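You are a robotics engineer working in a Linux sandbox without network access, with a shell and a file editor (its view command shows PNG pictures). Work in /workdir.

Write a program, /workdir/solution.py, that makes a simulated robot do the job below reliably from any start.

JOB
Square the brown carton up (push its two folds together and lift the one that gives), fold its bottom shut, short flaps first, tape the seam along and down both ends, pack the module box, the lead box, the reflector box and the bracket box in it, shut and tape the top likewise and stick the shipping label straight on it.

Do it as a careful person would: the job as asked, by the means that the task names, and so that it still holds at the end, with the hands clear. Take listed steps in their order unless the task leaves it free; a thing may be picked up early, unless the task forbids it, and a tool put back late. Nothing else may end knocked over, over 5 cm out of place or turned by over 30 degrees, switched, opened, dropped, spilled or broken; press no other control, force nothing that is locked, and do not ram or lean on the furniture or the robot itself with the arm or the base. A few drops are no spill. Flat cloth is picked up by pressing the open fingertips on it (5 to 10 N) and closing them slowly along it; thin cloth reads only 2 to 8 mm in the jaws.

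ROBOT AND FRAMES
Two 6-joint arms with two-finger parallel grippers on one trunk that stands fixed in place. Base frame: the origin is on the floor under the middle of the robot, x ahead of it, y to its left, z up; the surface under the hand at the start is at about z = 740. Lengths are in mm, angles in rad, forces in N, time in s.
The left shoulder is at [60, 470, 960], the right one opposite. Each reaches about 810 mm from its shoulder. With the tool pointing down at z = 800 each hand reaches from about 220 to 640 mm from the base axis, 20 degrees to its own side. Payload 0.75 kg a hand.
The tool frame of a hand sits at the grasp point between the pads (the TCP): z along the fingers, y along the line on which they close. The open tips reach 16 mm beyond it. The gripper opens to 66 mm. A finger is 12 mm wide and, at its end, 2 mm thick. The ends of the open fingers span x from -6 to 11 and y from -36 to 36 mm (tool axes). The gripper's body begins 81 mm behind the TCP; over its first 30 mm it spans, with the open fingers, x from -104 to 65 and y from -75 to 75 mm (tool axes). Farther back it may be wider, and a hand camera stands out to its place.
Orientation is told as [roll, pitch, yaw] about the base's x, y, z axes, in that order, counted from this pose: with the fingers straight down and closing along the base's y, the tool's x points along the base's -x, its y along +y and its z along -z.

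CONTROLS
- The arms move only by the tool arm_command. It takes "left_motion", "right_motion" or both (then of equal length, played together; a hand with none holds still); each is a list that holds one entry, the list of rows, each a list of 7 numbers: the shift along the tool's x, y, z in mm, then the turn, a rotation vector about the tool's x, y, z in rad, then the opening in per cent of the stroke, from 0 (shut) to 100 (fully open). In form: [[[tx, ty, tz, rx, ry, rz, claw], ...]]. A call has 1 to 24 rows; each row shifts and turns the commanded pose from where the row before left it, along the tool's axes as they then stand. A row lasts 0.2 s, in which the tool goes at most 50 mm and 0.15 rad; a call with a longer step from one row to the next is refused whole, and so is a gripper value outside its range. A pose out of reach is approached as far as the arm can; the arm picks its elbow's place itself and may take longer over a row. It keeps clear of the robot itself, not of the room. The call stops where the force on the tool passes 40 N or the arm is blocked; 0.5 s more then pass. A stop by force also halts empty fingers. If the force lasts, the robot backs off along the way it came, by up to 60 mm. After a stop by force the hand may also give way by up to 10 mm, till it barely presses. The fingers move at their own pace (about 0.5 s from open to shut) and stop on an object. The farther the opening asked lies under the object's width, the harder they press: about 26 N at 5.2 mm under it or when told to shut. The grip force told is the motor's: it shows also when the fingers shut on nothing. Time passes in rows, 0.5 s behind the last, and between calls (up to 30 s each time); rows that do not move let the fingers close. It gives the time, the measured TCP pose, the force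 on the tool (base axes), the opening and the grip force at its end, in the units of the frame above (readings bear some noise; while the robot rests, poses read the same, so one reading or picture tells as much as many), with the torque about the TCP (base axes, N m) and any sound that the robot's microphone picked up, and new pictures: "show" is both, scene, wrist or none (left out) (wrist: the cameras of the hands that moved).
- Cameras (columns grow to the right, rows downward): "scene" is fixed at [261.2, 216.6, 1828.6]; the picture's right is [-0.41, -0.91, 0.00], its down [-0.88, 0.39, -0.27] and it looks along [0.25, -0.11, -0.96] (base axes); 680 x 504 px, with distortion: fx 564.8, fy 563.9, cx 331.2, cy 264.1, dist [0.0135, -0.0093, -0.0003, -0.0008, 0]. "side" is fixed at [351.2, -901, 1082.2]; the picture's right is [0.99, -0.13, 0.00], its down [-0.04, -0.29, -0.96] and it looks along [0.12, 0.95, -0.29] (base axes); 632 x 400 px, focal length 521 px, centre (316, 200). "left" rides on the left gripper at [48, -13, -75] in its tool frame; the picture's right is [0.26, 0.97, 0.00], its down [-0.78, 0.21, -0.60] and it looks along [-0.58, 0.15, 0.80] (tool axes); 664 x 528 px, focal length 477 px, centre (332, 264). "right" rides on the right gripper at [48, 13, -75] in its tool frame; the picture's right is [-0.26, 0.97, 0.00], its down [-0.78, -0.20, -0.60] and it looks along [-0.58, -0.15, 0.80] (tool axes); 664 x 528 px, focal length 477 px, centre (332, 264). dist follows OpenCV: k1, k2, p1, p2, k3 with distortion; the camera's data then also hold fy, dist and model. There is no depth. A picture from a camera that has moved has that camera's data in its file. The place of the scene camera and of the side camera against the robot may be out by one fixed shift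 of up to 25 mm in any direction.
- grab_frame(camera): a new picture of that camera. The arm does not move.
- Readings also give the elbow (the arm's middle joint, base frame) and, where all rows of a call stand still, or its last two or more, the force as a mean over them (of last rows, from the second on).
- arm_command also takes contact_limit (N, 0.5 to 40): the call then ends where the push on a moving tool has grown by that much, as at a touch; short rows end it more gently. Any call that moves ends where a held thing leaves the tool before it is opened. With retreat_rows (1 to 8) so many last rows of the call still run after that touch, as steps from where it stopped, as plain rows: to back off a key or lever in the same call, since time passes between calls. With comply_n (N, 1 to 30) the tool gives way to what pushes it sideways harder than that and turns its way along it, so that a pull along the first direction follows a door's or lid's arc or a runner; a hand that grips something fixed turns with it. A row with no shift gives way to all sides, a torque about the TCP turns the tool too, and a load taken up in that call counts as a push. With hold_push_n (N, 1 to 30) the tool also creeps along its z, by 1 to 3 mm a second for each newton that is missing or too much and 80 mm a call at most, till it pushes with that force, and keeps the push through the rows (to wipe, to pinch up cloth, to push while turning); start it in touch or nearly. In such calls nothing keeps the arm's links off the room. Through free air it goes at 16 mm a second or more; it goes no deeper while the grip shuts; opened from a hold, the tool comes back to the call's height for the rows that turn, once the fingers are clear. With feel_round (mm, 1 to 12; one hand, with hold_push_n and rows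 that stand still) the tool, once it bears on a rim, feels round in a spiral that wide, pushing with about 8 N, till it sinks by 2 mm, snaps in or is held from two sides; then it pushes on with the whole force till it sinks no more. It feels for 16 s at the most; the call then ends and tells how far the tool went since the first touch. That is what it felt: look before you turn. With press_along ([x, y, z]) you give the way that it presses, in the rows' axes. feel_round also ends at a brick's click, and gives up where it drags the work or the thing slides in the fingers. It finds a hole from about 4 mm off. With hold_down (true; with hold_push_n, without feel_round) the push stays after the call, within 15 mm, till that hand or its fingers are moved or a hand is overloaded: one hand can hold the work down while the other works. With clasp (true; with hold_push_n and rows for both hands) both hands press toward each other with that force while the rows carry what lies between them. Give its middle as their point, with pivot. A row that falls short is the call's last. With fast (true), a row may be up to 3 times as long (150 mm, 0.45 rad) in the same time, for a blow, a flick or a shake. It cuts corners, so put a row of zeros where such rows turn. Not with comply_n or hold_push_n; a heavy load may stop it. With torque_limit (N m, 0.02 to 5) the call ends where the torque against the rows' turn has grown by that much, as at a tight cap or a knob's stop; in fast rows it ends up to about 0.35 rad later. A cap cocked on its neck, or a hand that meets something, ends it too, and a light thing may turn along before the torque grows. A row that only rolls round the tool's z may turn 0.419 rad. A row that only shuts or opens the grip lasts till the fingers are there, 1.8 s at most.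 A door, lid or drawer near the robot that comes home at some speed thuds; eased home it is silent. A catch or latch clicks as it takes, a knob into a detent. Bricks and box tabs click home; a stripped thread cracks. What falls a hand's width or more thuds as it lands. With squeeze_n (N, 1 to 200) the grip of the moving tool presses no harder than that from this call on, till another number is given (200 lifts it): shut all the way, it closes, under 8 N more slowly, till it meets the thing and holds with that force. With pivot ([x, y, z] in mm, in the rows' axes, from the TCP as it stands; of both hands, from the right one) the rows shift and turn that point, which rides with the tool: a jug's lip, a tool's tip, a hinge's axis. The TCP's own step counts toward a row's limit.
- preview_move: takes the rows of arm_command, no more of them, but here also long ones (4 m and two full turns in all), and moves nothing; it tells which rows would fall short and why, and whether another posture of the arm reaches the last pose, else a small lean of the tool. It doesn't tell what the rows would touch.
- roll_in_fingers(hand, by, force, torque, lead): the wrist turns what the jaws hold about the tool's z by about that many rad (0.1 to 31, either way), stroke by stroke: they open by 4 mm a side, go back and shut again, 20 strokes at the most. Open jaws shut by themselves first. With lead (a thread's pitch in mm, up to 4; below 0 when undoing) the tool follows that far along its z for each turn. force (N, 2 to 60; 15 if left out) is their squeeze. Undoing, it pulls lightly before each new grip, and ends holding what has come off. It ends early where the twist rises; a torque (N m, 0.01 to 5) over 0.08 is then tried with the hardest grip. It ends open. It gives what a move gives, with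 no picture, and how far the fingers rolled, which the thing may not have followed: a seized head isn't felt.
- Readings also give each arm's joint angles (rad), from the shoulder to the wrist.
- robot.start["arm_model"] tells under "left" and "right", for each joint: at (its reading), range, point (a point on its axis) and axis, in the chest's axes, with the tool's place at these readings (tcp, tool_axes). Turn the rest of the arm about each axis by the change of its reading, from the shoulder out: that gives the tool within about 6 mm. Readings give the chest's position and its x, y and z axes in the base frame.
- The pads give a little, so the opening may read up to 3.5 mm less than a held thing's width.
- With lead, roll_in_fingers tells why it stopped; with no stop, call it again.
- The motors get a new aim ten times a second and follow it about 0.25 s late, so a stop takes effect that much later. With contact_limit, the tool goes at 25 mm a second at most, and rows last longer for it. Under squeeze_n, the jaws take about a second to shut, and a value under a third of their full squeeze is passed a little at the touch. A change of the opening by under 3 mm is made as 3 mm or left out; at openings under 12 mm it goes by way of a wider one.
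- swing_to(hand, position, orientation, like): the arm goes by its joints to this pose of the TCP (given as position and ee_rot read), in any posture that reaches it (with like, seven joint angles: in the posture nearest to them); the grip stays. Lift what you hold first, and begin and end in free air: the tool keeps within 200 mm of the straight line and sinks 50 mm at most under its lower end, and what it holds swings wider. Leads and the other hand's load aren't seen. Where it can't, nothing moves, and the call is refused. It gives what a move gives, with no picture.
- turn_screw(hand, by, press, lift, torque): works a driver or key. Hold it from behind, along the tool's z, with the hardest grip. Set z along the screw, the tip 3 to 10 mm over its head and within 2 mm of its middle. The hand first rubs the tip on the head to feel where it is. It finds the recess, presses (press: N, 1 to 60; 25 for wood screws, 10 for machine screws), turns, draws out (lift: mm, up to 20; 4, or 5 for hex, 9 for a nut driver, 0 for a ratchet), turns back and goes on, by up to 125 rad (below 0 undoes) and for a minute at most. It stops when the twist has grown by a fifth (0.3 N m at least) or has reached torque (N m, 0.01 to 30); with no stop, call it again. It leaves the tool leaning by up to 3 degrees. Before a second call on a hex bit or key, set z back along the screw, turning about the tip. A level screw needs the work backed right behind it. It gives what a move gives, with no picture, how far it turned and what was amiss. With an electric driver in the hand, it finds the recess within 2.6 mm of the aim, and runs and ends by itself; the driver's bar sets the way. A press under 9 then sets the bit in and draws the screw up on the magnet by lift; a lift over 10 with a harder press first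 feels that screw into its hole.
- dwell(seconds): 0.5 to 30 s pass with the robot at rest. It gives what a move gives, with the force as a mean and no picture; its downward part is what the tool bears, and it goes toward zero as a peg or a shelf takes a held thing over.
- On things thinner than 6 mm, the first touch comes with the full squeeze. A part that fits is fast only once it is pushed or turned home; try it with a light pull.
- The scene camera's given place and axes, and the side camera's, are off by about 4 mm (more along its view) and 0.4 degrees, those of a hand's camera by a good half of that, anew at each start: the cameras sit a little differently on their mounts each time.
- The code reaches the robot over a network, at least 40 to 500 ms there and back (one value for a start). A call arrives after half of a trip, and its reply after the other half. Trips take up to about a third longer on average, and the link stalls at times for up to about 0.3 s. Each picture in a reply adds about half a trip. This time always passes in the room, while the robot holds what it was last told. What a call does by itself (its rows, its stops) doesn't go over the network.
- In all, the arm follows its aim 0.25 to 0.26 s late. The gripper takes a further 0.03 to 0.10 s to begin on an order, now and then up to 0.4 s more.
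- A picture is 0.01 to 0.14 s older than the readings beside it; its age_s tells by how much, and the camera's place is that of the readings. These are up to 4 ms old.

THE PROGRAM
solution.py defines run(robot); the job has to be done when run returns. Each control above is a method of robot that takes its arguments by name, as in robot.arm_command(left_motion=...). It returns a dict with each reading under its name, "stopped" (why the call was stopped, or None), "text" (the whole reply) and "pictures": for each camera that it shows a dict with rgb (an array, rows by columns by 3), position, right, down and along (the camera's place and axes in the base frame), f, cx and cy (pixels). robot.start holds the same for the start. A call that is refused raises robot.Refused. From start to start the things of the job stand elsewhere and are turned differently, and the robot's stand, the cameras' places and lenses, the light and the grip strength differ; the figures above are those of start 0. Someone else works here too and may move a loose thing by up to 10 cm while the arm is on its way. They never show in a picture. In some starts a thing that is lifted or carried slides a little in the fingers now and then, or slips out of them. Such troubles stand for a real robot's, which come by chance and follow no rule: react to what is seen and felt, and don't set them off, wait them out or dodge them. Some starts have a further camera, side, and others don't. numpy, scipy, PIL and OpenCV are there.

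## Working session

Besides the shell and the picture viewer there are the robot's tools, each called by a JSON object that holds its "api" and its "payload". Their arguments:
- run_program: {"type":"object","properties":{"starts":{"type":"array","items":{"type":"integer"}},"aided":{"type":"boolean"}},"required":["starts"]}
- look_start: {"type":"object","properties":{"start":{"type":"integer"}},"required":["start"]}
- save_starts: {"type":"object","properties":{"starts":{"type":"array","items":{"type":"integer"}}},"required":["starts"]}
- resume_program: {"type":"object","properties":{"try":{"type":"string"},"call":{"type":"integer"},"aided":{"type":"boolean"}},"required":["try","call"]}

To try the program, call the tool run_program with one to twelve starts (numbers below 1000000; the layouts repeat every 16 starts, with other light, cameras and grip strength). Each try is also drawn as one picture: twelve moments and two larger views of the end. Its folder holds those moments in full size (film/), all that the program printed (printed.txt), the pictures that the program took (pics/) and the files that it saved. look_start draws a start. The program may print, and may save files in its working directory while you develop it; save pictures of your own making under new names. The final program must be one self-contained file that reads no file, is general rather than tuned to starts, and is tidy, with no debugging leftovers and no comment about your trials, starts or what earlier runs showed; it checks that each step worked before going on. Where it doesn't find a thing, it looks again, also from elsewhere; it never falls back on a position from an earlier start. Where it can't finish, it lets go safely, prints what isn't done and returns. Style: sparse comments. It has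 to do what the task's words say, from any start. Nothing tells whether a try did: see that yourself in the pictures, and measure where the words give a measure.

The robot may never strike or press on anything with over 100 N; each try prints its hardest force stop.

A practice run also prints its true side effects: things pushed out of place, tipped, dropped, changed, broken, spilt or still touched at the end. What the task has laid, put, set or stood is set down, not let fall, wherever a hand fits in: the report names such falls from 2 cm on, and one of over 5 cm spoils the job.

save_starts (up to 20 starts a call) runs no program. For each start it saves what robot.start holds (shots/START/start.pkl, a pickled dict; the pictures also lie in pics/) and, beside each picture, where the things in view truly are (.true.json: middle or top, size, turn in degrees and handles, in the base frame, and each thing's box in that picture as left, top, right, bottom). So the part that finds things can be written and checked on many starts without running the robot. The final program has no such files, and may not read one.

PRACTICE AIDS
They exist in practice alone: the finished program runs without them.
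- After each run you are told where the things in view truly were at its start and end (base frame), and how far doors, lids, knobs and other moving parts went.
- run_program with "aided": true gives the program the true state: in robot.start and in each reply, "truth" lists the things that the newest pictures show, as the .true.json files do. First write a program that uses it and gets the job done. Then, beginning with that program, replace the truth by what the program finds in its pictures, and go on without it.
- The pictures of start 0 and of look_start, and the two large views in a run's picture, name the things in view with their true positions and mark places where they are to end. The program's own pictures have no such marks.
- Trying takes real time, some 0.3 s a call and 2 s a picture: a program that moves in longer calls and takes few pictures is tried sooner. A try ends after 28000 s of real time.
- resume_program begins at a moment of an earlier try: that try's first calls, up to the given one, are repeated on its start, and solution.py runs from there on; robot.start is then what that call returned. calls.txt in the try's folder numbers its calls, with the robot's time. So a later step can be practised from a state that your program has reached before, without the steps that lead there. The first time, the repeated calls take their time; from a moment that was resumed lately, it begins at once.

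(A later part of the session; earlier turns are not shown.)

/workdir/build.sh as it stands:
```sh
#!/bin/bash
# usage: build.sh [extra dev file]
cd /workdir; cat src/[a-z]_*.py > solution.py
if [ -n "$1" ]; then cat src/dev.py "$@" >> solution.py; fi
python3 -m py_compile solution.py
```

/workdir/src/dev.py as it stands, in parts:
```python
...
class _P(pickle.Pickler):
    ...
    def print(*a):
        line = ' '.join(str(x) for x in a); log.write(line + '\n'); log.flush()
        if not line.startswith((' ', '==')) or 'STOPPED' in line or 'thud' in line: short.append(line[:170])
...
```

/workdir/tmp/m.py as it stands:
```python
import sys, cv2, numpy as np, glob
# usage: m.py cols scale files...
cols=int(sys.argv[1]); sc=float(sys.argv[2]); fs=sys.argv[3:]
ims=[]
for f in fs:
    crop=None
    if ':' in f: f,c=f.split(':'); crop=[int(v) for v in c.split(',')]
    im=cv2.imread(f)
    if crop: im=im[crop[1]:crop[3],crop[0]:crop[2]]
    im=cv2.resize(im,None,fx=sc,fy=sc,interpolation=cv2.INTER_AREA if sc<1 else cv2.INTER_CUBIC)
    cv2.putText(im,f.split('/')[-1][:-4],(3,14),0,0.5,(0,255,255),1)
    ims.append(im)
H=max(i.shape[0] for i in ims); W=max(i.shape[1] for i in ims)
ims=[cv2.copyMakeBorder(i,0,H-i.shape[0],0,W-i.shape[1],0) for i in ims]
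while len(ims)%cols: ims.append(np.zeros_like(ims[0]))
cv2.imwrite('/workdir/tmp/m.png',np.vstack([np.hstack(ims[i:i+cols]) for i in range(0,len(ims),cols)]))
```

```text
truly, at the start (base frame, mm): brown carton middle [434.0, 128.0, 742.0], turned -108.0 degrees; module box middle [379.0, 539.0, 758.0], turned 88.0 degrees; brown carton inside top [391.0, 142.0, 818.0], turned -108.0 degrees; lead box middle [351.0, 355.0, 755.0], turned -70.0 degrees; reflector box middle [652.0, 462.0, 751.0], turned 18.0 degrees; bracket box middle [300.0, -324.0, 756.0], turned 22.0 degrees; shipping label middle [594.0, 327.0, 815.0], turned -119.0 degrees; brown carton back bottom flap middle [304.0, 12.0, 751.0], turned to 0.0 degrees (shut 90.0, open 0.0); brown carton back wall middle [388.0, -15.0, 751.0], turned to 178.0 degrees (shut 90.0, open 0.0); brown carton front bottom flap middle [349.0, 155.0, 742.0], turned to 0.0 degrees (shut 90.0, open 0.0); brown carton back top flap middle [473.0, -42.0, 751.0], turned to 0.0 degrees (shut 90.0, open 0.0); brown carton left bottom flap middle [364.0, 187.0, 748.0], turned to 0.0 degrees (shut 90.0, open 0.0); brown carton left wall middle [445.0, 162.0, 748.0], turned to 2.0 degrees (shut 90.0, open 0.0); brown carton front top flap middle [519.0, 101.0, 742.0], turned to 0.0 degrees (shut 90.0, open 0.0); brown carton left top flap middle [525.0, 136.0, 748.0], turned to 0.0 degrees (shut 90.0, open 0.0); red tape gun middle [517.0, -214.0, 769.0], turned 2.0 degrees
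truly, at the end (base frame, mm): brown carton middle [347.0, -82.0, 792.0], turned 151.0 degrees; module box middle [399.0, 27.0, 765.0], turned 153.0 degrees; brown carton inside top [384.0, -15.0, 748.0], turned 151.0 degrees; lead box middle [366.0, -45.0, 758.0], turned -119.0 degrees; reflector box middle [366.0, -39.0, 784.0], turned -119.0 degrees; bracket box middle [365.0, -42.0, 811.0], turned 62.0 degrees; shipping label middle [399.0, 13.0, 845.0], turned -119.0 degrees
truly, parts that move: brown carton back bottom flap turns from 90 (shut) to 0 (open) degrees: 0 at the start, -8.1 to 90.3 on the way, 90 at the end; brown carton back wall turns from 90 (shut) to 0 (open) degrees: 178 at the start, 56.3 to 178 on the way, 92.5 at the end; brown carton front bottom flap turns from 90 (shut) to 0 (open) degrees: 0 at the start, -2.6 to 90.3 on the way, 90 at the end; brown carton back top flap turns from 90 (shut) to 0 (open) degrees: 0 at the start, -100.6 to 90.4 on the way, 90.3 at the end; brown carton left bottom flap turns from 90 (shut) to 0 (open) degrees: 0 at the start, 0 to 140.2 on the way, 89.7 at the end; brown carton left wall turns from 90 (shut) to 0 (open) degrees: 2 at the start, 2 to 123.7 on the way, 87.5 at the end; brown carton front top flap turns from 90 (shut) to 0 (open) degrees: 0 at the start, -100.1 to 90.4 on the way, 90.2 at the end; brown carton left top flap turns from 90 (shut) to 0 (open) degrees: 0 at the start, -1.1 to 136.7 on the way, 90 at the end

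start 51: the program ran to its end; ended at 1896 s after 839 calls; force stops 0; side effects: none; picture: runs/112_start51/film.png
truly, at the start (base frame, mm): brown carton middle [389.0, 115.0, 742.0], turned -110.0 degrees; module box middle [260.0, 458.0, 758.0], turned 68.0 degrees; brown carton inside top [347.0, 130.0, 818.0], turned -110.0 degrees; lead box middle [380.0, 381.0, 755.0], turned -32.0 degrees; reflector box middle [376.0, 489.0, 751.0], turned -90.0 degrees; bracket box middle [369.0, -329.0, 756.0], turned 10.0 degrees; shipping label middle [555.0, 377.0, 815.0], turned -107.0 degrees; brown carton back bottom flap middle [255.0, 4.0, 751.0], turned to 0.0 degrees (shut 90.0, open 0.0); brown carton back wall middle [339.0, -26.0, 751.0], turned to 178.0 degrees (shut 90.0, open 0.0); brown carton front bottom flap middle [306.0, 145.0, 742.0], turned to 0.0 degrees (shut 90.0, open 0.0); brown carton left bottom flap middle [321.0, 177.0, 748.0], turned to 0.0 degrees (shut 90.0, open 0.0); brown carton back top flap middle [423.0, -56.0, 751.0], turned to 0.0 degrees (shut 90.0, open 0.0); brown carton left wall middle [401.0, 148.0, 748.0], turned to 2.0 degrees (shut 90.0, open 0.0); brown carton front top flap middle [473.0, 85.0, 742.0], turned to 0.0 degrees (shut 90.0, open 0.0); brown carton left top flap middle [481.0, 119.0, 748.0], turned to 0.0 degrees (shut 90.0, open 0.0); label feeder middle [580.0, 369.0, 777.0], turned -107.0 degrees
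truly, at the end (base frame, mm): brown carton middle [330.0, -53.0, 792.0], turned 149.0 degrees; module box middle [394.0, 51.0, 765.0], turned 149.0 degrees; brown carton inside top [370.0, 12.0, 748.0], turned 149.0 degrees; lead box middle [349.0, -15.0, 758.0], turned -121.0 degrees; reflector box middle [351.0, -11.0, 784.0], turned -120.0 degrees; bracket box middle [354.0, -12.0, 811.0], turned -120.0 degrees; shipping label middle [384.0, 41.0, 845.0], turned -121.0 degrees
truly, parts that move: brown carton back bottom flap turns from 90 (shut) to 0 (open) degrees: 0 at the start, -7.6 to 90.4 on the way, 90 at the end; brown carton back wall turns from 90 (shut) to 0 (open) degrees: 178 at the start, 53.2 to 178 on the way, 90.1 at the end; brown carton front bottom flap turns from 90 (shut) to 0 (open) degrees: 0 at the start, -0.2 to 90.4 on the way, 90 at the end; brown carton left bottom flap turns from 90 (shut) to 0 (open) degrees: 0 at the start, 0 to 140.6 on the way, 89.7 at the end; brown carton back top flap turns from 90 (shut) to 0 (open) degrees: 0 at the start, -99 to 90.7 on the way, 90.3 at the end; brown carton left wall turns from 90 (shut) to 0 (open) degrees: 2 at the start, 2 to 126.8 on the way, 89.9 at the end; brown carton front top flap turns from 90 (shut) to 0 (open) degrees: 0 at the start, -100.4 to 90.7 on the way, 90.2 at the end; brown carton left top flap turns from 90 (shut) to 0 (open) degrees: 0 at the start, -0.2 to 136.8 on the way, 90 at the end

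start 52: the program ran to its end; ended at 1880 s after 786 calls; force stops 0; side effects: none; picture: runs/112_start52/film.png
truly, at the start (base frame, mm): brown carton middle [475.0, 105.0, 742.0], turned -90.0 degrees; module box middle [410.0, 472.0, 758.0], turned 82.0 degrees; brown carton inside top [430.0, 105.0, 818.0], turned -90.0 degrees; lead box middle [669.0, 140.0, 755.0], turned 77.0 degrees; reflector box middle [529.0, 462.0, 751.0], turned 18.0 degrees; bracket box middle [380.0, -439.0, 756.0], turned 107.0 degrees; shipping label middle [605.0, 320.0, 815.0], turned -90.0 degrees; brown carton left bottom flap middle [390.0, 140.0, 748.0], turned to 0.0 degrees (shut 90.0, open 0.0); brown carton left wall middle [475.0, 140.0, 748.0], turned to 2.0 degrees (shut 90.0, open 0.0); brown carton front bottom flap middle [386.0, 105.0, 742.0], turned to 0.0 degrees (shut 90.0, open 0.0); brown carton back bottom flap middle [386.0, -45.0, 751.0], turned to 0.0 degrees (shut 90.0, open 0.0); brown carton left top flap middle [560.0, 140.0, 748.0], turned to 0.0 degrees (shut 90.0, open 0.0); label feeder middle [631.0, 320.0, 777.0], turned -90.0 degrees; brown carton front top flap middle [564.0, 105.0, 742.0], turned to 0.0 degrees (shut 90.0, open 0.0); brown carton back wall middle [475.0, -45.0, 751.0], turned to 178.0 degrees (shut 90.0, open 0.0); brown carton back top flap middle [564.0, -45.0, 751.0], turned to 0.0 degrees (shut 90.0, open 0.0)
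truly, at the end (base frame, mm): brown carton middle [348.0, -64.0, 792.0], turned 141.0 degrees; module box middle [422.0, 32.0, 765.0], turned 142.0 degrees; brown carton inside top [396.0, -4.0, 748.0], turned 141.0 degrees; lead box middle [372.0, -30.0, 758.0], turned 51.0 degrees; reflector box middle [374.0, -25.0, 784.0], turned 52.0 degrees; bracket box middle [374.0, -28.0, 811.0], turned 51.0 degrees; shipping label middle [415.0, 21.0, 845.0], turned -129.0 degrees
truly, parts that move: brown carton left bottom flap turns from 90 (shut) to 0 (open) degrees: 0 at the start, 0 to 142 on the way, 89.7 at the end; brown carton left wall turns from 90 (shut) to 0 (open) degrees: 2 at the start, 2 to 125.2 on the way, 90.1 at the end; brown carton front bottom flap turns from 90 (shut) to 0 (open) degrees: 0 at the start, -0.1 to 90.3 on the way, 90 at the end; brown carton back bottom flap turns from 90 (shut) to 0 (open) degrees: 0 at the start, -6.5 to 90.3 on the way, 90 at the end; brown carton left top flap turns from 90 (shut) to 0 (open) degrees: 0 at the start, -0.4 to 136.7 on the way, 90 at the end; brown carton front top flap turns from 90 (shut) to 0 (open) degrees: 0 at the start, -99.9 to 90.3 on the way, 90.1 at the end; brown carton back wall turns from 90 (shut) to 0 (open) degrees: 178 at the start, 54.8 to 178 on the way, 89.9 at the end; brown carton back top flap turns from 90 (shut) to 0 (open) degrees: 0 at the start, -98.6 to 90.3 on the way, 90.3 at the end
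   #126 arm_command: stopped in row 9 (left hand): the held thing left the tool; the commanded pose is now the measured one | STOPPED stopped in row 9 (left hand): the he

start 53: the program ran to its end; ended at 1140 s after 503 calls; force stops 0; side effects: none; picture: runs/112_start53/film.png
truly, at the start (base frame, mm): brown carton middle [397.0, 156.0, 742.0], turned -86.0 degrees; module box middle [350.0, 440.0, 758.0], turned -79.0 degrees; brown carton inside top [352.0, 153.0, 818.0], turned -86.0 degrees; lead box middle [591.0, 152.0, 755.0], turned 21.0 degrees; reflector box middle [460.0, 347.0, 751.0], turned 139.0 degrees; bracket box middle [334.0, -355.0, 756.0], turned 131.0 degrees; shipping label middle [569.0, 412.0, 815.0], turned -98.0 degrees; brown carton back bottom flap middle [318.0, 1.0, 751.0], turned to 0.0 degrees (shut 90.0, open 0.0); brown carton back wall middle [407.0, 7.0, 751.0], turned to 178.0 degrees (shut 90.0, open 0.0); brown carton front bottom flap middle [308.0, 151.0, 742.0], turned to 0.0 degrees (shut 90.0, open 0.0); brown carton back top flap middle [495.0, 13.0, 751.0], turned to 0.0 degrees (shut 90.0, open 0.0); label feeder middle [594.0, 408.0, 777.0], turned -98.0 degrees; brown carton left bottom flap middle [310.0, 186.0, 748.0], turned to 0.0 degrees (shut 90.0, open 0.0); red tape gun middle [492.0, -162.0, 769.0], turned 10.0 degrees; brown carton left wall middle [395.0, 191.0, 748.0], turned to 2.0 degrees (shut 90.0, open 0.0); brown carton front top flap middle [485.0, 162.0, 742.0], turned to 0.0 degrees (shut 90.0, open 0.0)
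truly, at the end (base frame, mm): brown carton middle [329.0, -52.0, 866.0], turned -29.0 degrees; module box middle [350.0, 440.0, 758.0], turned -79.0 degrees; brown carton inside top [366.0, 15.0, 911.0], turned -29.0 degrees; lead box middle [421.0, 604.0, 755.0], turned -25.0 degrees; reflector box middle [460.0, 347.0, 751.0], turned 139.0 degrees; bracket box middle [334.0, -355.0, 756.0], turned 131.0 degrees; shipping label middle [569.0, 412.0, 815.0], turned -98.0 degrees
truly, parts that move: brown carton back bottom flap turns from 90 (shut) to 0 (open) degrees: 0 at the start, -7.4 to 90.3 on the way, 90.3 at the end; brown carton back wall turns from 90 (shut) to 0 (open) degrees: 178 at the start, 55.9 to 178 on the way, 92.6 at the end; brown carton front bottom flap turns from 90 (shut) to 0 (open) degrees: 0 at the start, -0.2 to 90.3 on the way, 90.2 at the end; brown carton back top flap turns from 90 (shut) to 0 (open) degrees: 0 at the start, -1.9 to 1.8 on the way, 0.1 at the end; brown carton left bottom flap turns from 90 (shut) to 0 (open) degrees: 0 at the start, 0 to 140.8 on the way, 90 at the end; brown carton left wall turns from 90 (shut) to 0 (open) degrees: 2 at the start, 2 to 124.1 on the way, 87.4 at the end; brown carton front top flap turns from 90 (shut) to 0 (open) degrees: 0 at the start, -0.6 to 3.7 on the way, 1.3 at the end; brown carton left top flap turns from 90 (shut) to 0 (open) degrees: 0 at the start, -0.6 to 0 on the way, -0.3 at the end
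tape seam: the tape does not run along the seam and down both ends
tape seam: the tape does not run along the seam and down both ends
tape seam: the tape does not run along the seam and down both ends
GAVE UP Failed('the tape does not run along the seam and down both ends') ['tape_seam:2509', 'check:22']
end [501] | true [([329.0, -52.0, 866.0], -29.0, 90)]

start 55: the program ran to its end; ended at 2013 s after 927 calls; force stops 0; side effects: none; picture: runs/112_start55/film.png
truly, at the start (base frame, mm): brown carton middle [390.0, 10.0, 742.0], turned -75.0 degrees; module box middle [347.0, 305.0, 758.0], turned -90.0 degrees; brown carton inside top [347.0, -2.0, 818.0], turned -75.0 degrees; lead box middle [455.0, 212.0, 755.0], turned -175.0 degrees; reflector box middle [412.0, 448.0, 751.0], turned 27.0 degrees; bracket box middle [306.0, -480.0, 756.0], turned -87.0 degrees; shipping label middle [574.0, 325.0, 815.0], turned -119.0 degrees; brown carton front bottom flap middle [304.0, -14.0, 742.0], turned to 0.0 degrees (shut 90.0, open 0.0); brown carton left bottom flap middle [298.0, 21.0, 748.0], turned to 0.0 degrees (shut 90.0, open 0.0); brown carton left wall middle [380.0, 44.0, 748.0], turned to 2.0 degrees (shut 90.0, open 0.0); brown carton back bottom flap middle [344.0, -158.0, 751.0], turned to 0.0 degrees (shut 90.0, open 0.0); brown carton left top flap middle [462.0, 66.0, 748.0], turned to 0.0 degrees (shut 90.0, open 0.0); brown carton back wall middle [429.0, -135.0, 751.0], turned to 178.0 degrees (shut 90.0, open 0.0); brown carton front top flap middle [475.0, 33.0, 742.0], turned to 0.0 degrees (shut 90.0, open 0.0); label feeder middle [596.0, 312.0, 777.0], turned -119.0 degrees; brown carton back top flap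 middle [515.0, -111.0, 751.0], turned to 0.0 degrees (shut 90.0, open 0.0)
truly, at the end (base frame, mm): brown carton middle [357.0, -62.0, 792.0], turned 141.0 degrees; shipping label middle [574.0, 325.0, 815.0], turned -119.0 degrees
truly, parts that move: brown carton front bottom flap turns from 90 (shut) to 0 (open) degrees: 0 at the start, -1.1 to 90.3 on the way, 90 at the end; brown carton left bottom flap turns from 90 (shut) to 0 (open) degrees: 0 at the start, 0 to 142 on the way, 89.7 at the end; brown carton left wall turns from 90 (shut) to 0 (open) degrees: 2 at the start, 2 to 126.3 on the way, 90 at the end; brown carton back bottom flap turns from 90 (shut) to 0 (open) degrees: 0 at the start, -8.2 to 90.3 on the way, 90 at the end; brown carton left top flap turns from 90 (shut) to 0 (open) degrees: 0 at the start, 0 to 136.8 on the way, 90 at the end; brown carton back wall turns from 90 (shut) to 0 (open) degrees: 178 at the start, 53.7 to 178 on the way, 90 at the end; brown carton front top flap turns from 90 (shut) to 0 (open) degrees: 0 at the start, -100.8 to 90.3 on the way, 90.2 at the end; brown carton back top flap turns from 90 (shut) to 0 (open) degrees: 0 at the start, -99 to 90.3 on the way, 90.3 at the end
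   #732 swing_to: heard: thud
   #733 arm_command: stopped in row 13 (right hand): the held thing left the tool; the commanded pose is now the measured one | STOPPED stopped in row 13 (right hand): th
tape seam: stopped in row 13 (right hand): the held thing left the tool; the commanded pose is now the measured one
tape seam: the tape gun is nowhere in sight
tape seam: the tape gun is nowhere in sight
GAVE UP Failed('the tape gun is nowhere in sight') ['tape_seam:2496', 'survey:2979', 'survey:1391', 'find:1371']
end [927] | true [([357.0, -62.0, 792.0], 141.0, 90)]

start 56: the program ran to its end; ended at 191 s after 143 calls; force stops 3, the hardest at 44 N; side effects: none; picture: runs/112_start56/film.png
truly, at the start (base frame, mm): brown carton middle [475.0, -45.0, 742.0], turned -90.0 degrees; module box middle [356.0, 291.0, 758.0], turned 65.0 degrees; brown carton inside top [430.0, -45.0, 818.0], turned -90.0 degrees; lead box middle [506.0, 115.0, 755.0], turned 91.0 degrees; reflector box middle [483.0, 235.0, 751.0], turned -49.0 degrees; bracket box middle [482.0, -531.0, 756.0], turned 168.0 degrees; shipping label middle [605.0, 170.0, 815.0], turned -90.0 degrees; brown carton left bottom flap middle [390.0, -10.0, 748.0], turned to 0.0 degrees (shut 90.0, open 0.0); brown carton left wall middle [475.0, -10.0, 748.0], turned to 2.0 degrees (shut 90.0, open 0.0); brown carton front bottom flap middle [386.0, -45.0, 742.0], turned to 0.0 degrees (shut 90.0, open 0.0); label feeder middle [631.0, 170.0, 777.0], turned -90.0 degrees; brown carton left top flap middle [560.0, -10.0, 748.0], turned to 0.0 degrees (shut 90.0, open 0.0); brown carton back bottom flap middle [386.0, -195.0, 751.0], turned to 0.0 degrees (shut 90.0, open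 0.0); brown carton right bottom flap middle [390.0, -230.0, 744.0], turned to -0.0 degrees (shut 90.0, open 0.0); brown carton front top flap middle [564.0, -45.0, 742.0], turned to 0.0 degrees (shut 90.0, open 0.0); brown carton back wall middle [475.0, -195.0, 751.0], turned to 178.0 degrees (shut 90.0, open 0.0)
truly, at the end (base frame, mm): module box middle [356.0, 291.0, 758.0], turned 65.0 degrees; brown carton inside top [426.0, -53.0, 818.0], turned -96.0 degrees; lead box middle [506.0, 115.0, 755.0], turned 91.0 degrees; reflector box middle [483.0, 235.0, 751.0], turned -49.0 degrees; bracket box middle [482.0, -531.0, 756.0], turned 168.0 degrees; shipping label middle [605.0, 170.0, 815.0], turned -90.0 degrees; brown carton front bottom flap middle [382.0, -48.0, 742.0], turned to 0.1 degrees (shut 90.0, open 0.0); brown carton left bottom flap middle [389.0, -14.0, 748.0], turned to 0.0 degrees (shut 90.0, open 0.0); brown carton right bottom flap middle [366.0, -233.0, 744.0], turned to 0.0 degrees (shut 90.0, open 0.0); brown carton back bottom flap middle [366.0, -198.0, 751.0], turned to 0.0 degrees (shut 90.0, open 0.0); brown carton right wall middle [450.0, -242.0, 744.0], turned to 2.0 degrees (shut 90.0, open 0.0); brown carton back wall middle [454.0, -207.0, 751.0], turned to 178.0 degrees (shut 90.0, open 0.0); brown carton left wall middle [474.0, -23.0, 748.0], turned to 2.0 degrees (shut 90.0, open 0.0); red tape gun middle [504.0, -409.0, 769.0], turned 0.0 degrees; brown carton right top flap middle [535.0, -251.0, 744.0], turned to 0.0 degrees (shut 90.0, open 0.0); brown carton back top flap middle [542.0, -217.0, 751.0], turned to 0.0 degrees (shut 90.0, open 0.0)
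truly, parts that move: brown carton left bottom flap turns from 90 (shut) to 0 (open) degrees: 0 at the start, 0 to 0 on the way, 0 at the end; brown carton left wall turns from 90 (shut) to 0 (open) degrees: 2 at the start, 2 to 2 on the way, 2 at the end; brown carton front bottom flap turns from 90 (shut) to 0 (open) degrees: 0 at the start, 0 to 0.1 on the way, 0.1 at the end; brown carton left top flap turns from 90 (shut) to 0 (open) degrees: 0 at the start, 0 to 0 on the way, 0 at the end; brown carton back bottom flap turns from 90 (shut) to 0 (open) degrees: 0 at the start, 0 to 0 on the way, 0 at the end; brown carton right bottom flap turns from 90 (shut) to 0 (open) degrees: -0 at the start, -0 to -0 on the way, 0 at the end; brown carton front top flap turns from 90 (shut) to 0 (open) degrees: 0 at the start, 0 to 0 on the way, 0 at the end; brown carton back wall turns from 90 (shut) to 0 (open) degrees: 178 at the start, 178 to 178 on the way, 178 at the end
   #90 arm_command: stopped in row 2 (right hand): the force on the tool passed its limit at 42 N (the readings are from after the stop); the commanded pose is now the me
open flat: stopped in row 2 (right hand): the force on the tool passed its limit at 42 N (the readings are from after the stop); the commanded pose is now the measured on
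   #114 arm_command: stopped in row 4 (right hand): the force on the tool passed its limit at 42 N (the readings are from after the stop); the commanded pose is now the m
open flat: stopped in row 4 (right hand): the force on the tool passed its limit at 42 N (the readings are from after the stop); the commanded pose is now the measured on
   #139 arm_command: stopped in row 2 (right hand): the force on the tool passed its limit at 44 N (the readings are from after the stop); the commanded pose is now the m
open flat: stopped in row 2 (right hand): the force on the tool passed its limit at 44 N (the readings are from after the stop); the commanded pose is now the measured on
GAVE UP Failed('stopped in row 2 (right hand): the force on the tool passed its limit at 44 N (the readings are from after the stop); the commanded pose is now the measur
end [143] | true [ 462. -133.  746.] az 84 axis [ 99 -11   0] th 2

start 57: the program ran to its end; ended at 2099 s after 765 calls; force stops 0; side effects: none; picture: runs/112_start57/film.png
truly, at the start (base frame, mm): brown carton middle [429.0, 44.0, 742.0], turned -101.0 degrees; module box middle [310.0, 286.0, 758.0], turned 111.0 degrees; brown carton inside top [386.0, 52.0, 818.0], turned -101.0 degrees; lead box middle [417.0, 284.0, 755.0], turned -106.0 degrees; reflector box middle [403.0, 441.0, 751.0], turned -19.0 degrees; bracket box middle [436.0, -485.0, 756.0], turned 88.0 degrees; shipping label middle [600.0, 293.0, 815.0], turned -91.0 degrees; brown carton back bottom flap middle [315.0, -87.0, 751.0], turned to 0.0 degrees (shut 90.0, open 0.0); brown carton back wall middle [402.0, -104.0, 751.0], turned to 178.0 degrees (shut 90.0, open 0.0); label feeder middle [626.0, 293.0, 777.0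], turned -91.0 degrees; brown carton right bottom flap middle [312.0, -123.0, 744.0], turned to -0.0 degrees (shut 90.0, open 0.0); brown carton front bottom flap middle [342.0, 60.0, 742.0], turned to 0.0 degrees (shut 90.0, open 0.0); brown carton right wall middle [396.0, -138.0, 744.0], turned to 2.0 degrees (shut 90.0, open 0.0); brown carton left bottom flap middle [352.0, 94.0, 748.0], turned to 0.0 degrees (shut 90.0, open 0.0); brown carton left wall middle [436.0, 78.0, 748.0], turned to 2.0 degrees (shut 90.0, open 0.0); brown carton back top flap middle [490.0, -120.0, 751.0], turned to 0.0 degrees (shut 90.0, open 0.0)
truly, at the end (base frame, mm): brown carton middle [360.0, -68.0, 792.0], turned 140.0 degrees; module box middle [432.0, 32.0, 765.0], turned 140.0 degrees; brown carton inside top [409.0, -9.0, 748.0], turned 140.0 degrees; lead box middle [385.0, -34.0, 758.0], turned -131.0 degrees; reflector box middle [389.0, -26.0, 784.0], turned 50.0 degrees; bracket box middle [387.0, -30.0, 811.0], turned 51.0 degrees; shipping label middle [427.0, 17.0, 845.0], turned -130.0 degrees
truly, parts that move: brown carton back bottom flap turns from 90 (shut) to 0 (open) degrees: 0 at the start, -7.2 to 90.3 on the way, 90 at the end; brown carton back wall turns from 90 (shut) to 0 (open) degrees: 178 at the start, 57 to 178 on the way, 92.2 at the end; brown carton right bottom flap turns from 90 (shut) to 0 (open) degrees: -0 at the start, -0 to 141.6 on the way, 89.7 at the end; brown carton front bottom flap turns from 90 (shut) to 0 (open) degrees: 0 at the start, -0.2 to 90.3 on the way, 90 at the end; brown carton right wall turns from 90 (shut) to 0 (open) degrees: 2 at the start, 2 to 123 on the way, 87.8 at the end; brown carton left bottom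 flap turns from 90 (shut) to 0 (open) degrees: 0 at the start, 0 to 141.6 on the way, 89.7 at the end; brown carton left wall turns from 90 (shut) to 0 (open) degrees: 2 at the start, 2 to 123 on the way, 87.8 at the end; brown carton back top flap turns from 90 (shut) to 0 (open) degrees: 0 at the start, -98.5 to 90.3 on the way, 90.3 at the end

start 58: the program ran to its end; ended at 1936 s after 815 calls; force stops 1, the hardest at 40 N; side effects: none; picture: runs/112_start58/film.png
truly, at the start (base frame, mm): brown carton middle [440.0, -5.0, 742.0], turned -77.0 degrees; module box middle [536.0, 323.0, 758.0], turned 170.0 degrees; brown carton inside top [397.0, -15.0, 818.0], turned -77.0 degrees; lead box middle [294.0, 340.0, 755.0], turned 82.0 degrees; reflector box middle [410.0, 228.0, 751.0], turned -180.0 degrees; bracket box middle [412.0, -549.0, 756.0], turned 47.0 degrees; shipping label middle [583.0, 154.0, 815.0], turned -86.0 degrees; brown carton left wall middle [432.0, 30.0, 748.0], turned to 2.0 degrees (shut 90.0, open 0.0); brown carton left bottom flap middle [349.0, 11.0, 748.0], turned to 0.0 degrees (shut 90.0, open 0.0); brown carton left top flap middle [515.0, 49.0, 748.0], turned to 0.0 degrees (shut 90.0, open 0.0); brown carton front bottom flap middle [353.0, -24.0, 742.0], turned to 0.0 degrees (shut 90.0, open 0.0); label feeder middle [609.0, 156.0, 777.0], turned -86.0 degrees; brown carton front top flap middle [527.0, 15.0, 742.0], turned to 0.0 degrees (shut 90.0, open 0.0); brown carton back bottom flap middle [387.0, -171.0, 751.0], turned to 0.0 degrees (shut 90.0, open 0.0); brown carton right bottom flap middle [398.0, -204.0, 744.0], turned to -0.0 degrees (shut 90.0, open 0.0); brown carton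 back wall middle [473.0, -151.0, 751.0], turned to 178.0 degrees (shut 90.0, open 0.0)
truly, at the end (base frame, mm): brown carton middle [355.0, -62.0, 792.0], turned 141.0 degrees; shipping label middle [583.0, 154.0, 815.0], turned -86.0 degrees; sensor housing middle [425.0, 800.0, 751.0], turned -80.0 degrees; sensor housing middle [365.0, 875.0, 751.0], turned -96.0 degrees
truly, parts that move: brown carton left wall turns from 90 (shut) to 0 (open) degrees: 2 at the start, 2 to 128.1 on the way, 90.1 at the end; brown carton left bottom flap turns from 90 (shut) to 0 (open) degrees: 0 at the start, 0 to 141.6 on the way, 89.7 at the end; brown carton left top flap turns from 90 (shut) to 0 (open) degrees: 0 at the start, -0.9 to 136.7 on the way, 90 at the end; brown carton front bottom flap turns from 90 (shut) to 0 (open) degrees: 0 at the start, -0.8 to 90.3 on the way, 90 at the end; brown carton front top flap turns from 90 (shut) to 0 (open) degrees: 0 at the start, -100 to 90.3 on the way, 90.2 at the end; brown carton back bottom flap turns from 90 (shut) to 0 (open) degrees: 0 at the start, -7.6 to 90.3 on the way, 90 at the end; brown carton right bottom flap turns from 90 (shut) to 0 (open) degrees: -0 at the start, -0 to 140.6 on the way, 89.7 at the end; brown carton back wall turns from 90 (shut) to 0 (open) degrees: 178 at the start, 51.9 to 178 on the way, 89.9 at the end
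   #105 arm_command: stopped in row 1 (right hand): the force on the tool passed its limit at 40 N (the readings are from after the stop); the commanded pose is now the m
open flat: stopped in row 1 (right hand): the force on the tool passed its limit at 40 N (the readings are from after the stop); the commanded pose is now the measured on
   #210 arm_command: stopped in row 1 (right hand): the held thing left the tool; the commanded pose is now the measured one | STOPPED stopped in row 1 (right hand): the 
pack: the module box was moved
stick label: the left hand finds no way to get there
stick label: the left hand finds no way to get there
stick label: the left hand finds no way to get there
GAVE UP Failed('the left hand finds no way to get there') ['stick_label:2823', 'peel_label:2753', 'plan_peel:2713', 'choose:512', 'rate:507', 'check:22']
end [815] | true [([355.0, -62.0, 792.0], 141.0, 90)]

start 70: the program ran to its end; ended at 1819 s after 783 calls; force stops 0; side effects: none; picture: runs/112_start70/film.png
truly, at the start (base frame, mm): brown carton middle [312.0, 40.0, 742.0], turned -87.0 degrees; module box middle [263.0, 326.0, 758.0], turned -69.0 degrees; brown carton inside top [267.0, 38.0, 818.0], turned -87.0 degrees; lead box middle [422.0, 255.0, 755.0], turned 1.0 degrees; reflector box middle [386.0, 406.0, 751.0], turned -109.0 degrees; bracket box middle [359.0, -483.0, 756.0], turned 117.0 degrees; shipping label middle [520.0, 287.0, 815.0], turned -82.0 degrees; label feeder middle [546.0, 290.0, 777.0], turned -82.0 degrees; brown carton back wall middle [320.0, -110.0, 751.0], turned to 178.0 degrees (shut 90.0, open 0.0); brown carton back bottom flap middle [232.0, -115.0, 751.0], turned to 0.0 degrees (shut 90.0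, open 0.0); brown carton front bottom flap middle [223.0, 35.0, 742.0], turned to 0.0 degrees (shut 90.0, open 0.0); brown carton left wall middle [310.0, 75.0, 748.0], turned to 2.0 degrees (shut 90.0, open 0.0); brown carton left bottom flap middle [225.0, 70.0, 748.0], turned to 0.0 degrees (shut 90.0, open 0.0); brown carton back top flap middle [409.0, -105.0, 751.0], turned to 0.0 degrees (shut 90.0, open 0.0); brown carton front top flap middle [401.0, 45.0, 742.0], turned to 0.0 degrees (shut 90.0, open 0.0); brown carton left top flap middle [395.0, 80.0, 748.0], turned to 0.0 degrees (shut 90.0, open 0.0)
truly, at the end (base frame, mm): brown carton middle [357.0, -68.0, 792.0], turned 140.0 degrees; module box middle [428.0, 32.0, 765.0], turned -39.0 degrees; brown carton inside top [407.0, -9.0, 748.0], turned 140.0 degrees; lead box middle [382.0, -33.0, 758.0], turned -129.0 degrees; reflector box middle [383.0, -30.0, 784.0], turned -130.0 degrees; bracket box middle [383.0, -31.0, 811.0], turned 51.0 degrees; shipping label middle [425.0, 18.0, 845.0], turned -130.0 degrees; sensor housing middle [375.0, 900.0, 751.0], turned -80.0 degrees
truly, parts that move: brown carton back wall turns from 90 (shut) to 0 (open) degrees: 178 at the start, 56.3 to 178 on the way, 92.3 at the end; brown carton back bottom flap turns from 90 (shut) to 0 (open) degrees: 0 at the start, -6.3 to 90.3 on the way, 90 at the end; brown carton front bottom flap turns from 90 (shut) to 0 (open) degrees: 0 at the start, -2 to 90.3 on the way, 90 at the end; brown carton left wall turns from 90 (shut) to 0 (open) degrees: 2 at the start, 2 to 123.7 on the way, 87.7 at the end; brown carton left bottom flap turns from 90 (shut) to 0 (open) degrees: 0 at the start, 0 to 140.6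 on the way, 89.7 at the end; brown carton back top flap turns from 90 (shut) to 0 (open) degrees: 0 at the start, -98.4 to 90.3 on the way, 90.3 at the end; brown carton front top flap turns from 90 (shut) to 0 (open) degrees: 0 at the start, -100.5 to 90.3 on the way, 90.2 at the end; brown carton left top flap turns from 90 (shut) to 0 (open) degrees: 0 at the start, 0 to 136.8 on the way, 90 at the end
```

```bash
cd /workdir
grep -v "^  glance" runs/112_start55/log.txt | tail -12 | cut -c1-200; ls runs/112_start55/pics/*.png | sed 's/.*\///' | awk -F_ '$1>770 && $1<830' | tr '\n' ' '; sed -n 725,736p runs/112_start55/calls.txt; python3 tmp/m.py 2 1 $(ls runs/112_start55/pics/*scene.png | tail -1) $(ls runs/112_start55/pics/*side.png | tail -1)
```

```text
   #727 arm_command: heard: snap
   #732 swing_to: heard: thud
   #733 arm_command: stopped in row 13 (right hand): the held thing left the tool; the commanded pose is now the measured one | STOPPED stopped in row 13 (right hand): the held thing left the tool; th
tape seam: stopped in row 13 (right hand): the held thing left the tool; the commanded pose is now the measured one
    misses left [1.8 0.7 4.1] F [-4.0, 2.7, -0.4] w 0.0 right [0. 0. 0.] F [2.2, -0.4, 0.7] w 0.0
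tape seam: the tape gun is nowhere in sight
    misses left [ 0.1 -0.6 -0.9] F [-2.4, -3.8, -4.4] w 65.9 right [ 1.1 -1.2  1.2] F [-0.2, 0.2, 0.3] w 65.9
tape seam: the tape gun is nowhere in sight
    misses left [ 0.5 -0.7 -0.5] F [-2.8, -4.2, -4.6] w 65.9 right [ 0.8 -1.   1. ] F [-0.6, 0.7, -0.1] w 65.9
GAVE UP Failed('the tape gun is nowhere in sight') ['tape_seam:2496', 'survey:2979', 'survey:1391', 'find:1371']
== ck_failed: call 925 t 2012 cpu 73
end [927] | true [([357.0, -62.0, 792.0], 141.0, 90)]
786_scene.png 791_right.png 797_right.png 804_right.png 812_right.png 819_right.png 826_right.png 725 1756.0 s arm_command
726 1759.2 s arm_command
727 1762.6 s arm_command
728 1767.6 s arm_command
729 1769.3 s arm_command
730 1770.4 s arm_command
731 1771.7 s swing_to
732 1773.1 s swing_to
733 1776.8 s arm_command
734 1779.2 s arm_command
735 1780.6 s swing_to
736 1782.0 s swing_to
```

View /workdir/tmp/m.png

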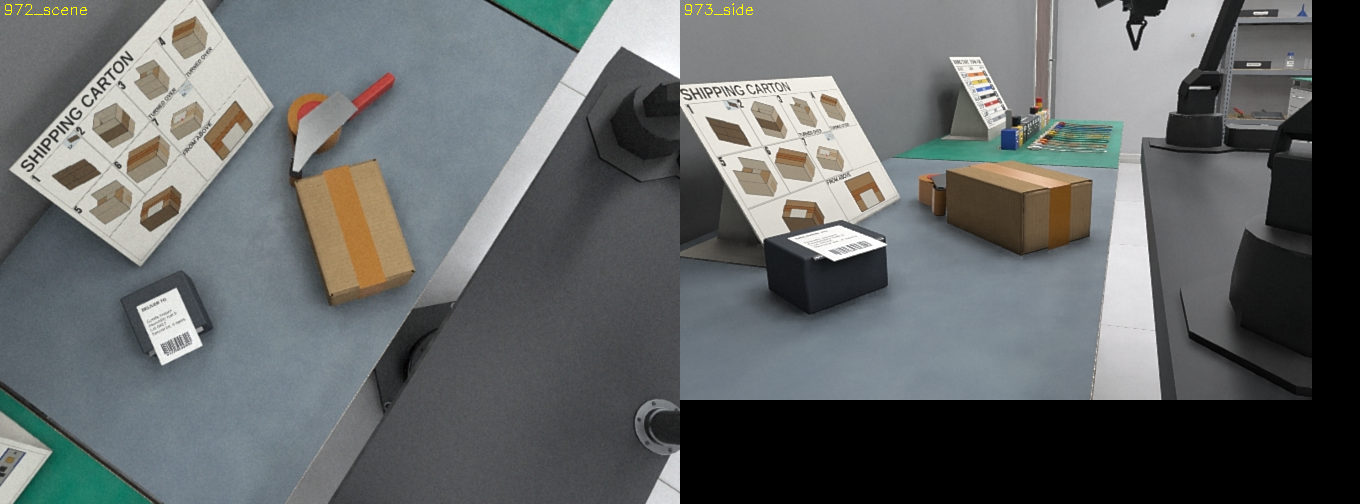

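```bash
cd /workdir; grep "ck_1[5-7]" runs/112_start55/log.txt; cat > tmp/r.py <<'E'
def run(robot):
    r = robot.grab_frame(camera='scene'); r = robot.grab_frame(camera='side'); r = robot.grab_frame(camera='right')
    r = robot.dwell(seconds=0.5)
    print(r['text'][:900])
E
./build.sh tmp/r.py
```

```text
== ck_15_fold_short_flaps: call 606 t 1433 cpu 50
== ck_16_fold_long_flaps: call 660 t 1651 cpu 65
```

{"api": "resume_program", "payload": {"try": "112_start55", "call": 731}}

```text
start 55: the program ran to its end; ended at 1768 s after 4 calls; force stops 3, the hardest at 49 N; side effects: wp carton back is still touched; wp carton left bottom is still touched; wp carton left top is still touched; wp gun is still touched; wp gun does not stay where it was left; picture: runs/113_start55/film.png
truly, at the start (base frame, mm): brown carton middle [390.0, 10.0, 742.0], turned -75.0 degrees; module box middle [347.0, 305.0, 758.0], turned -90.0 degrees; brown carton inside top [347.0, -2.0, 818.0], turned -75.0 degrees; lead box middle [455.0, 212.0, 755.0], turned -175.0 degrees; reflector box middle [412.0, 448.0, 751.0], turned 27.0 degrees; bracket box middle [306.0, -480.0, 756.0], turned -87.0 degrees; shipping label middle [574.0, 325.0, 815.0], turned -119.0 degrees; brown carton front bottom flap middle [304.0, -14.0, 742.0], turned to 0.0 degrees (shut 90.0, open 0.0); brown carton left bottom flap middle [298.0, 21.0, 748.0], turned to 0.0 degrees (shut 90.0, open 0.0); brown carton left wall middle [380.0, 44.0, 748.0], turned to 2.0 degrees (shut 90.0, open 0.0); brown carton back bottom flap middle [344.0, -158.0, 751.0], turned to 0.0 degrees (shut 90.0, open 0.0); brown carton left top flap middle [462.0, 66.0, 748.0], turned to 0.0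 degrees (shut 90.0, open 0.0); brown carton back wall middle [429.0, -135.0, 751.0], turned to 178.0 degrees (shut 90.0, open 0.0); brown carton front top flap middle [475.0, 33.0, 742.0], turned to 0.0 degrees (shut 90.0, open 0.0); label feeder middle [596.0, 312.0, 777.0], turned -119.0 degrees; brown carton back top flap middle [515.0, -111.0, 751.0], turned to 0.0 degrees (shut 90.0, open 0.0)
truly, at the end (base frame, mm): brown carton middle [134.0, 242.0, 902.0], turned -151.0 degrees; module box middle [400.0, 80.0, 758.0], turned 171.0 degrees; brown carton inside top [156.0, 206.0, 823.0], turned -151.0 degrees; lead box middle [376.0, -37.0, 755.0], turned -103.0 degrees; reflector box middle [377.0, -28.0, 781.0], turned -103.0 degrees; bracket box middle [379.0, -33.0, 808.0], turned 77.0 degrees; shipping label middle [574.0, 325.0, 815.0], turned -119.0 degrees; red tape gun middle [549.0, -250.0, 1047.0], turned -7.0 degrees; brown carton left bottom flap middle [213.0, 190.0, 865.0], turned to -1.5 degrees (shut 90.0, open 0.0); label feeder middle [596.0, 312.0, 777.0], turned -119.0 degrees; brown carton front bottom flap middle [178.0, 165.0, 897.0], turned to 3.1 degrees (shut 90.0, open 0.0); leaflet middle [799.0, 55.0, 873.0], turned -92.0 degrees; brown carton left wall middle [171.0, 264.0, 869.0], turned to 23.0 degrees (shut 90.0, open 0.0); brown carton back bottom flap middle [57.0, 100.0, 846.0], turned to 17.1 degrees (shut 90.0, open 0.0); brown carton left top flap middle [131.0, 339.0, 867.0], turned to -7.7 degrees (shut 90.0, open 0.0)
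truly, parts that move: brown carton front bottom flap turns from 90 (shut) to 0 (open) degrees: 0 at the start, -10.9 to 4 on the way, 3.1 at the end; brown carton left bottom flap turns from 90 (shut) to 0 (open) degrees: 0 at the start, -21.6 to 17.1 on the way, -1.5 at the end; brown carton left wall turns from 90 (shut) to 0 (open) degrees: 2 at the start, 2 to 122.8 on the way, 23 at the end; brown carton back bottom flap turns from 90 (shut) to 0 (open) degrees: 0 at the start, -8.4 to 59.5 on the way, 17.1 at the end; brown carton left top flap turns from 90 (shut) to 0 (open) degrees: 0 at the start, -9.6 to 0 on the way, -7.7 at the end; brown carton back wall turns from 90 (shut) to 0 (open) degrees: 178 at the start, 57.2 to 178 on the way, 158.1 at the end; brown carton front top flap turns from 90 (shut) to 0 (open) degrees: 0 at the start, 0 to 29.7 on the way, 10.1 at the end; brown carton back top flap turns from 90 (shut) to 0 (open) degrees: 0 at the start, -0.2 to 16.5 on the way, 2 at the end
time: 1767.7
left_position: [470.7, 78.1, 894.1]
left_ee_rot: [0.026, 0.618, 0.87]
left_contact_force: [0.1, -1.0, -3.5]
left_mean force: [-0.5, 0.01, -4.01]
left_ft_torque: [-0.14, -0.11, 0.07]
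left_gripper_width: 0.0
left_gripper_force: 18.8
left_joint angles: [0.56, 0.951, 0.0, 0.716, 0.607, 1.599, 1.4]
left_elbow: [296.1, 321.9, 1085.8]
right_position: [521.0, -231.1, 1081.1]
right_ee_rot: [-2.046, -1.274, 2.979]
right_contact_force: [0.2, 1.4, -1.0]
right_mean force: [-0.21, 1.08, -0.35]
right_ft_torque: [-0.03, 0.23, -0.16]
right_gripper_width: 21.8
right_gripper_force: 30.0
right_joint angles: [0.22, 0.208, 0.0, 2.035, -0.866, -1.054, 0.377]
right_elbow: [176.9, -443.9, 1241.0]
chest position: [-0.2, -0.2, 960.1]
chest axes: [[1.0, 0.0, -0.0001], [0.0, 1.0, 0.0], [0.0001, 0.0, 1.0]]
stops so far: 4, the hardest at 49 N
```

```bash
cd /workdir; ls runs/112_start55/film; grep -n "heard\|STOPPED" runs/112_start55/log.txt | tail -14 | cut -c1-100; grep -c thud runs/*/log.txt | grep -v ":0"; grep -H "left the tool" runs/1*/log.txt runs/110*/printed.txt | grep -v "^.*:[a-z]" | cut -c1-120
```

```text
00_0s.png
01_169s.png
02_516s.png
03_874s.png
04_977s.png
05_1080s.png
06_1158s.png
07_1307s.png
08_1483s.png
09_1670s.png
10_1884s.png
11_2013s.png
39:   #310 arm_command: heard: snap
82:   #690 arm_command: heard: rip
83:   #693 arm_command: heard: snap, rip
84:   #696 arm_command: heard: snap, rip
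85:   #697 arm_command: heard: rip
86:   #702 arm_command: heard: rip
87:   #703 arm_command: heard: rip, rip, rip
88:   #716 arm_command: heard: rip, rip, rip
89:   #720 arm_command: heard: rip
90:   #721 arm_command: heard: rip
91:   #725 arm_command: heard: rip, snap, rip
92:   #727 arm_command: heard: snap
93:   #732 swing_to: heard: thud
94:   #733 arm_command: stopped in row 13 (right hand): the held thing left the tool; the commanded 
runs/112_start55/log.txt:1
runs/106_start21/log.txt:   #193 arm_command: stopped in row 3 (left hand): the held thing left the tool; the commanded 
runs/109_start42/log.txt:   #566 arm_command: stopped in row 7 (right hand): the held thing left the tool; the commanded
runs/109_start43/log.txt:   #144 arm_command: stopped in row 3 (left hand): the held thing left the tool; the commanded 
runs/112_start52/log.txt:   #126 arm_command: stopped in row 9 (left hand): the held thing left the tool; the commanded 
runs/112_start55/log.txt:   #733 arm_command: stopped in row 13 (right hand): the held thing left the tool; the commande
runs/112_start58/log.txt:   #210 arm_command: stopped in row 1 (right hand): the held thing left the tool; the commanded
```

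```bash
cd /workdir; grep -v "^  glance" runs/112_start49/log.txt | tail -22 | cut -c1-170 | grep -v "^pack: stop"; ls runs/112_start49/pics/*.png | sed 's/.*\///' | awk -F_ '$1>440' | tr '\n' ' '; python3 tmp/m.py 4 0.6 $(ls runs/112_start49/pics/*left.png | tail -8)
```

```text
  survey [350] [382. -37.] az -28 103 th 90 short 0 long -56 | true [([355.0, -103.0, 792.0], 151.0, 90)]
== ck_09_spread_flaps: call 350 t 945 cpu 27
  survey [351] [382. -37.] az -28 103 th 90 short 0 long -56 | true [([355.0, -103.0, 792.0], 151.0, 90)]
== ck_10_pack: call 382 t 995 cpu 28
  survey [383] [382. -37.] az -28 103 th 90 short 0 long -56 | true [([355.0, -103.0, 792.0], 151.0, 90)]
  survey [399] [405.  34.] az -16 103 th 90 short 0 long -56 | true [([394.0, -38.0, 792.0], 164.0, 90)]
== ck_11_shove_module: call 407 t 1046 cpu 30
  survey [411] [405.  34.] az -16 103 th 90 short 0 long -54 | true [([394.0, -38.0, 792.0], 164.0, 90)]
   #421 arm_command: stopped in row 6 (left hand): the force on the tool changed by as much as was asked; the commanded pose now lies on the row's line, as far along as t
    misses left [0. 0. 0.] F [-1.6, -0.9, -1.2] w 65.4 right [-0.4  0.5  4.9] F [1.9, -1.1, 2.7] w 34.4
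  survey [425] [405.  34.] az -16 103 th 90 short 0 long -54 | true [([394.0, -38.0, 792.0], 164.0, 90)]
   #432 arm_command: stopped in row 6 (left hand): the force on the tool changed by as much as was asked; the commanded pose now lies on the row's line, as far along as t
    misses left [0. 0. 0.] F [-1.7, 2.2, 3.8] w 64.2 right [-0.6  0.6  4.9] F [-0.2, 0.0, -0.3] w 34.4
  survey [436] [405.  34.] az -16 103 th 90 short 0 long -54 | true [([394.0, -38.0, 792.0], 164.0, 90)]
   #446 arm_command: stopped in row 6 (left hand): the force on the tool changed by as much as was asked; the commanded pose now lies on the row's line, as far along as t
    misses left [0. 0. 0.] F [-3.2, 0.0, 0.4] w 65.4 right [-0.7  0.7  4.8] F [0.2, -0.2, 1.0] w 34.4
GAVE UP Failed("stopped in row 6 (left hand): the force on the tool changed by as much as was asked; the commanded pose now lies on the row's line, as far along as the to
== ck_failed: call 447 t 1107 cpu 32
end [449] | true [413.  37. 792.] az -16 axis [  0   0 100] th 87 bb=90 bt=-56 rb=90
442_scene.png 449_scene.png 454_left.png 458_left.png 463_scene.png 466_left.png 469_left.png 474_scene.png 480_left.png 483_left.png 486_scene.png 487_side.png 
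```

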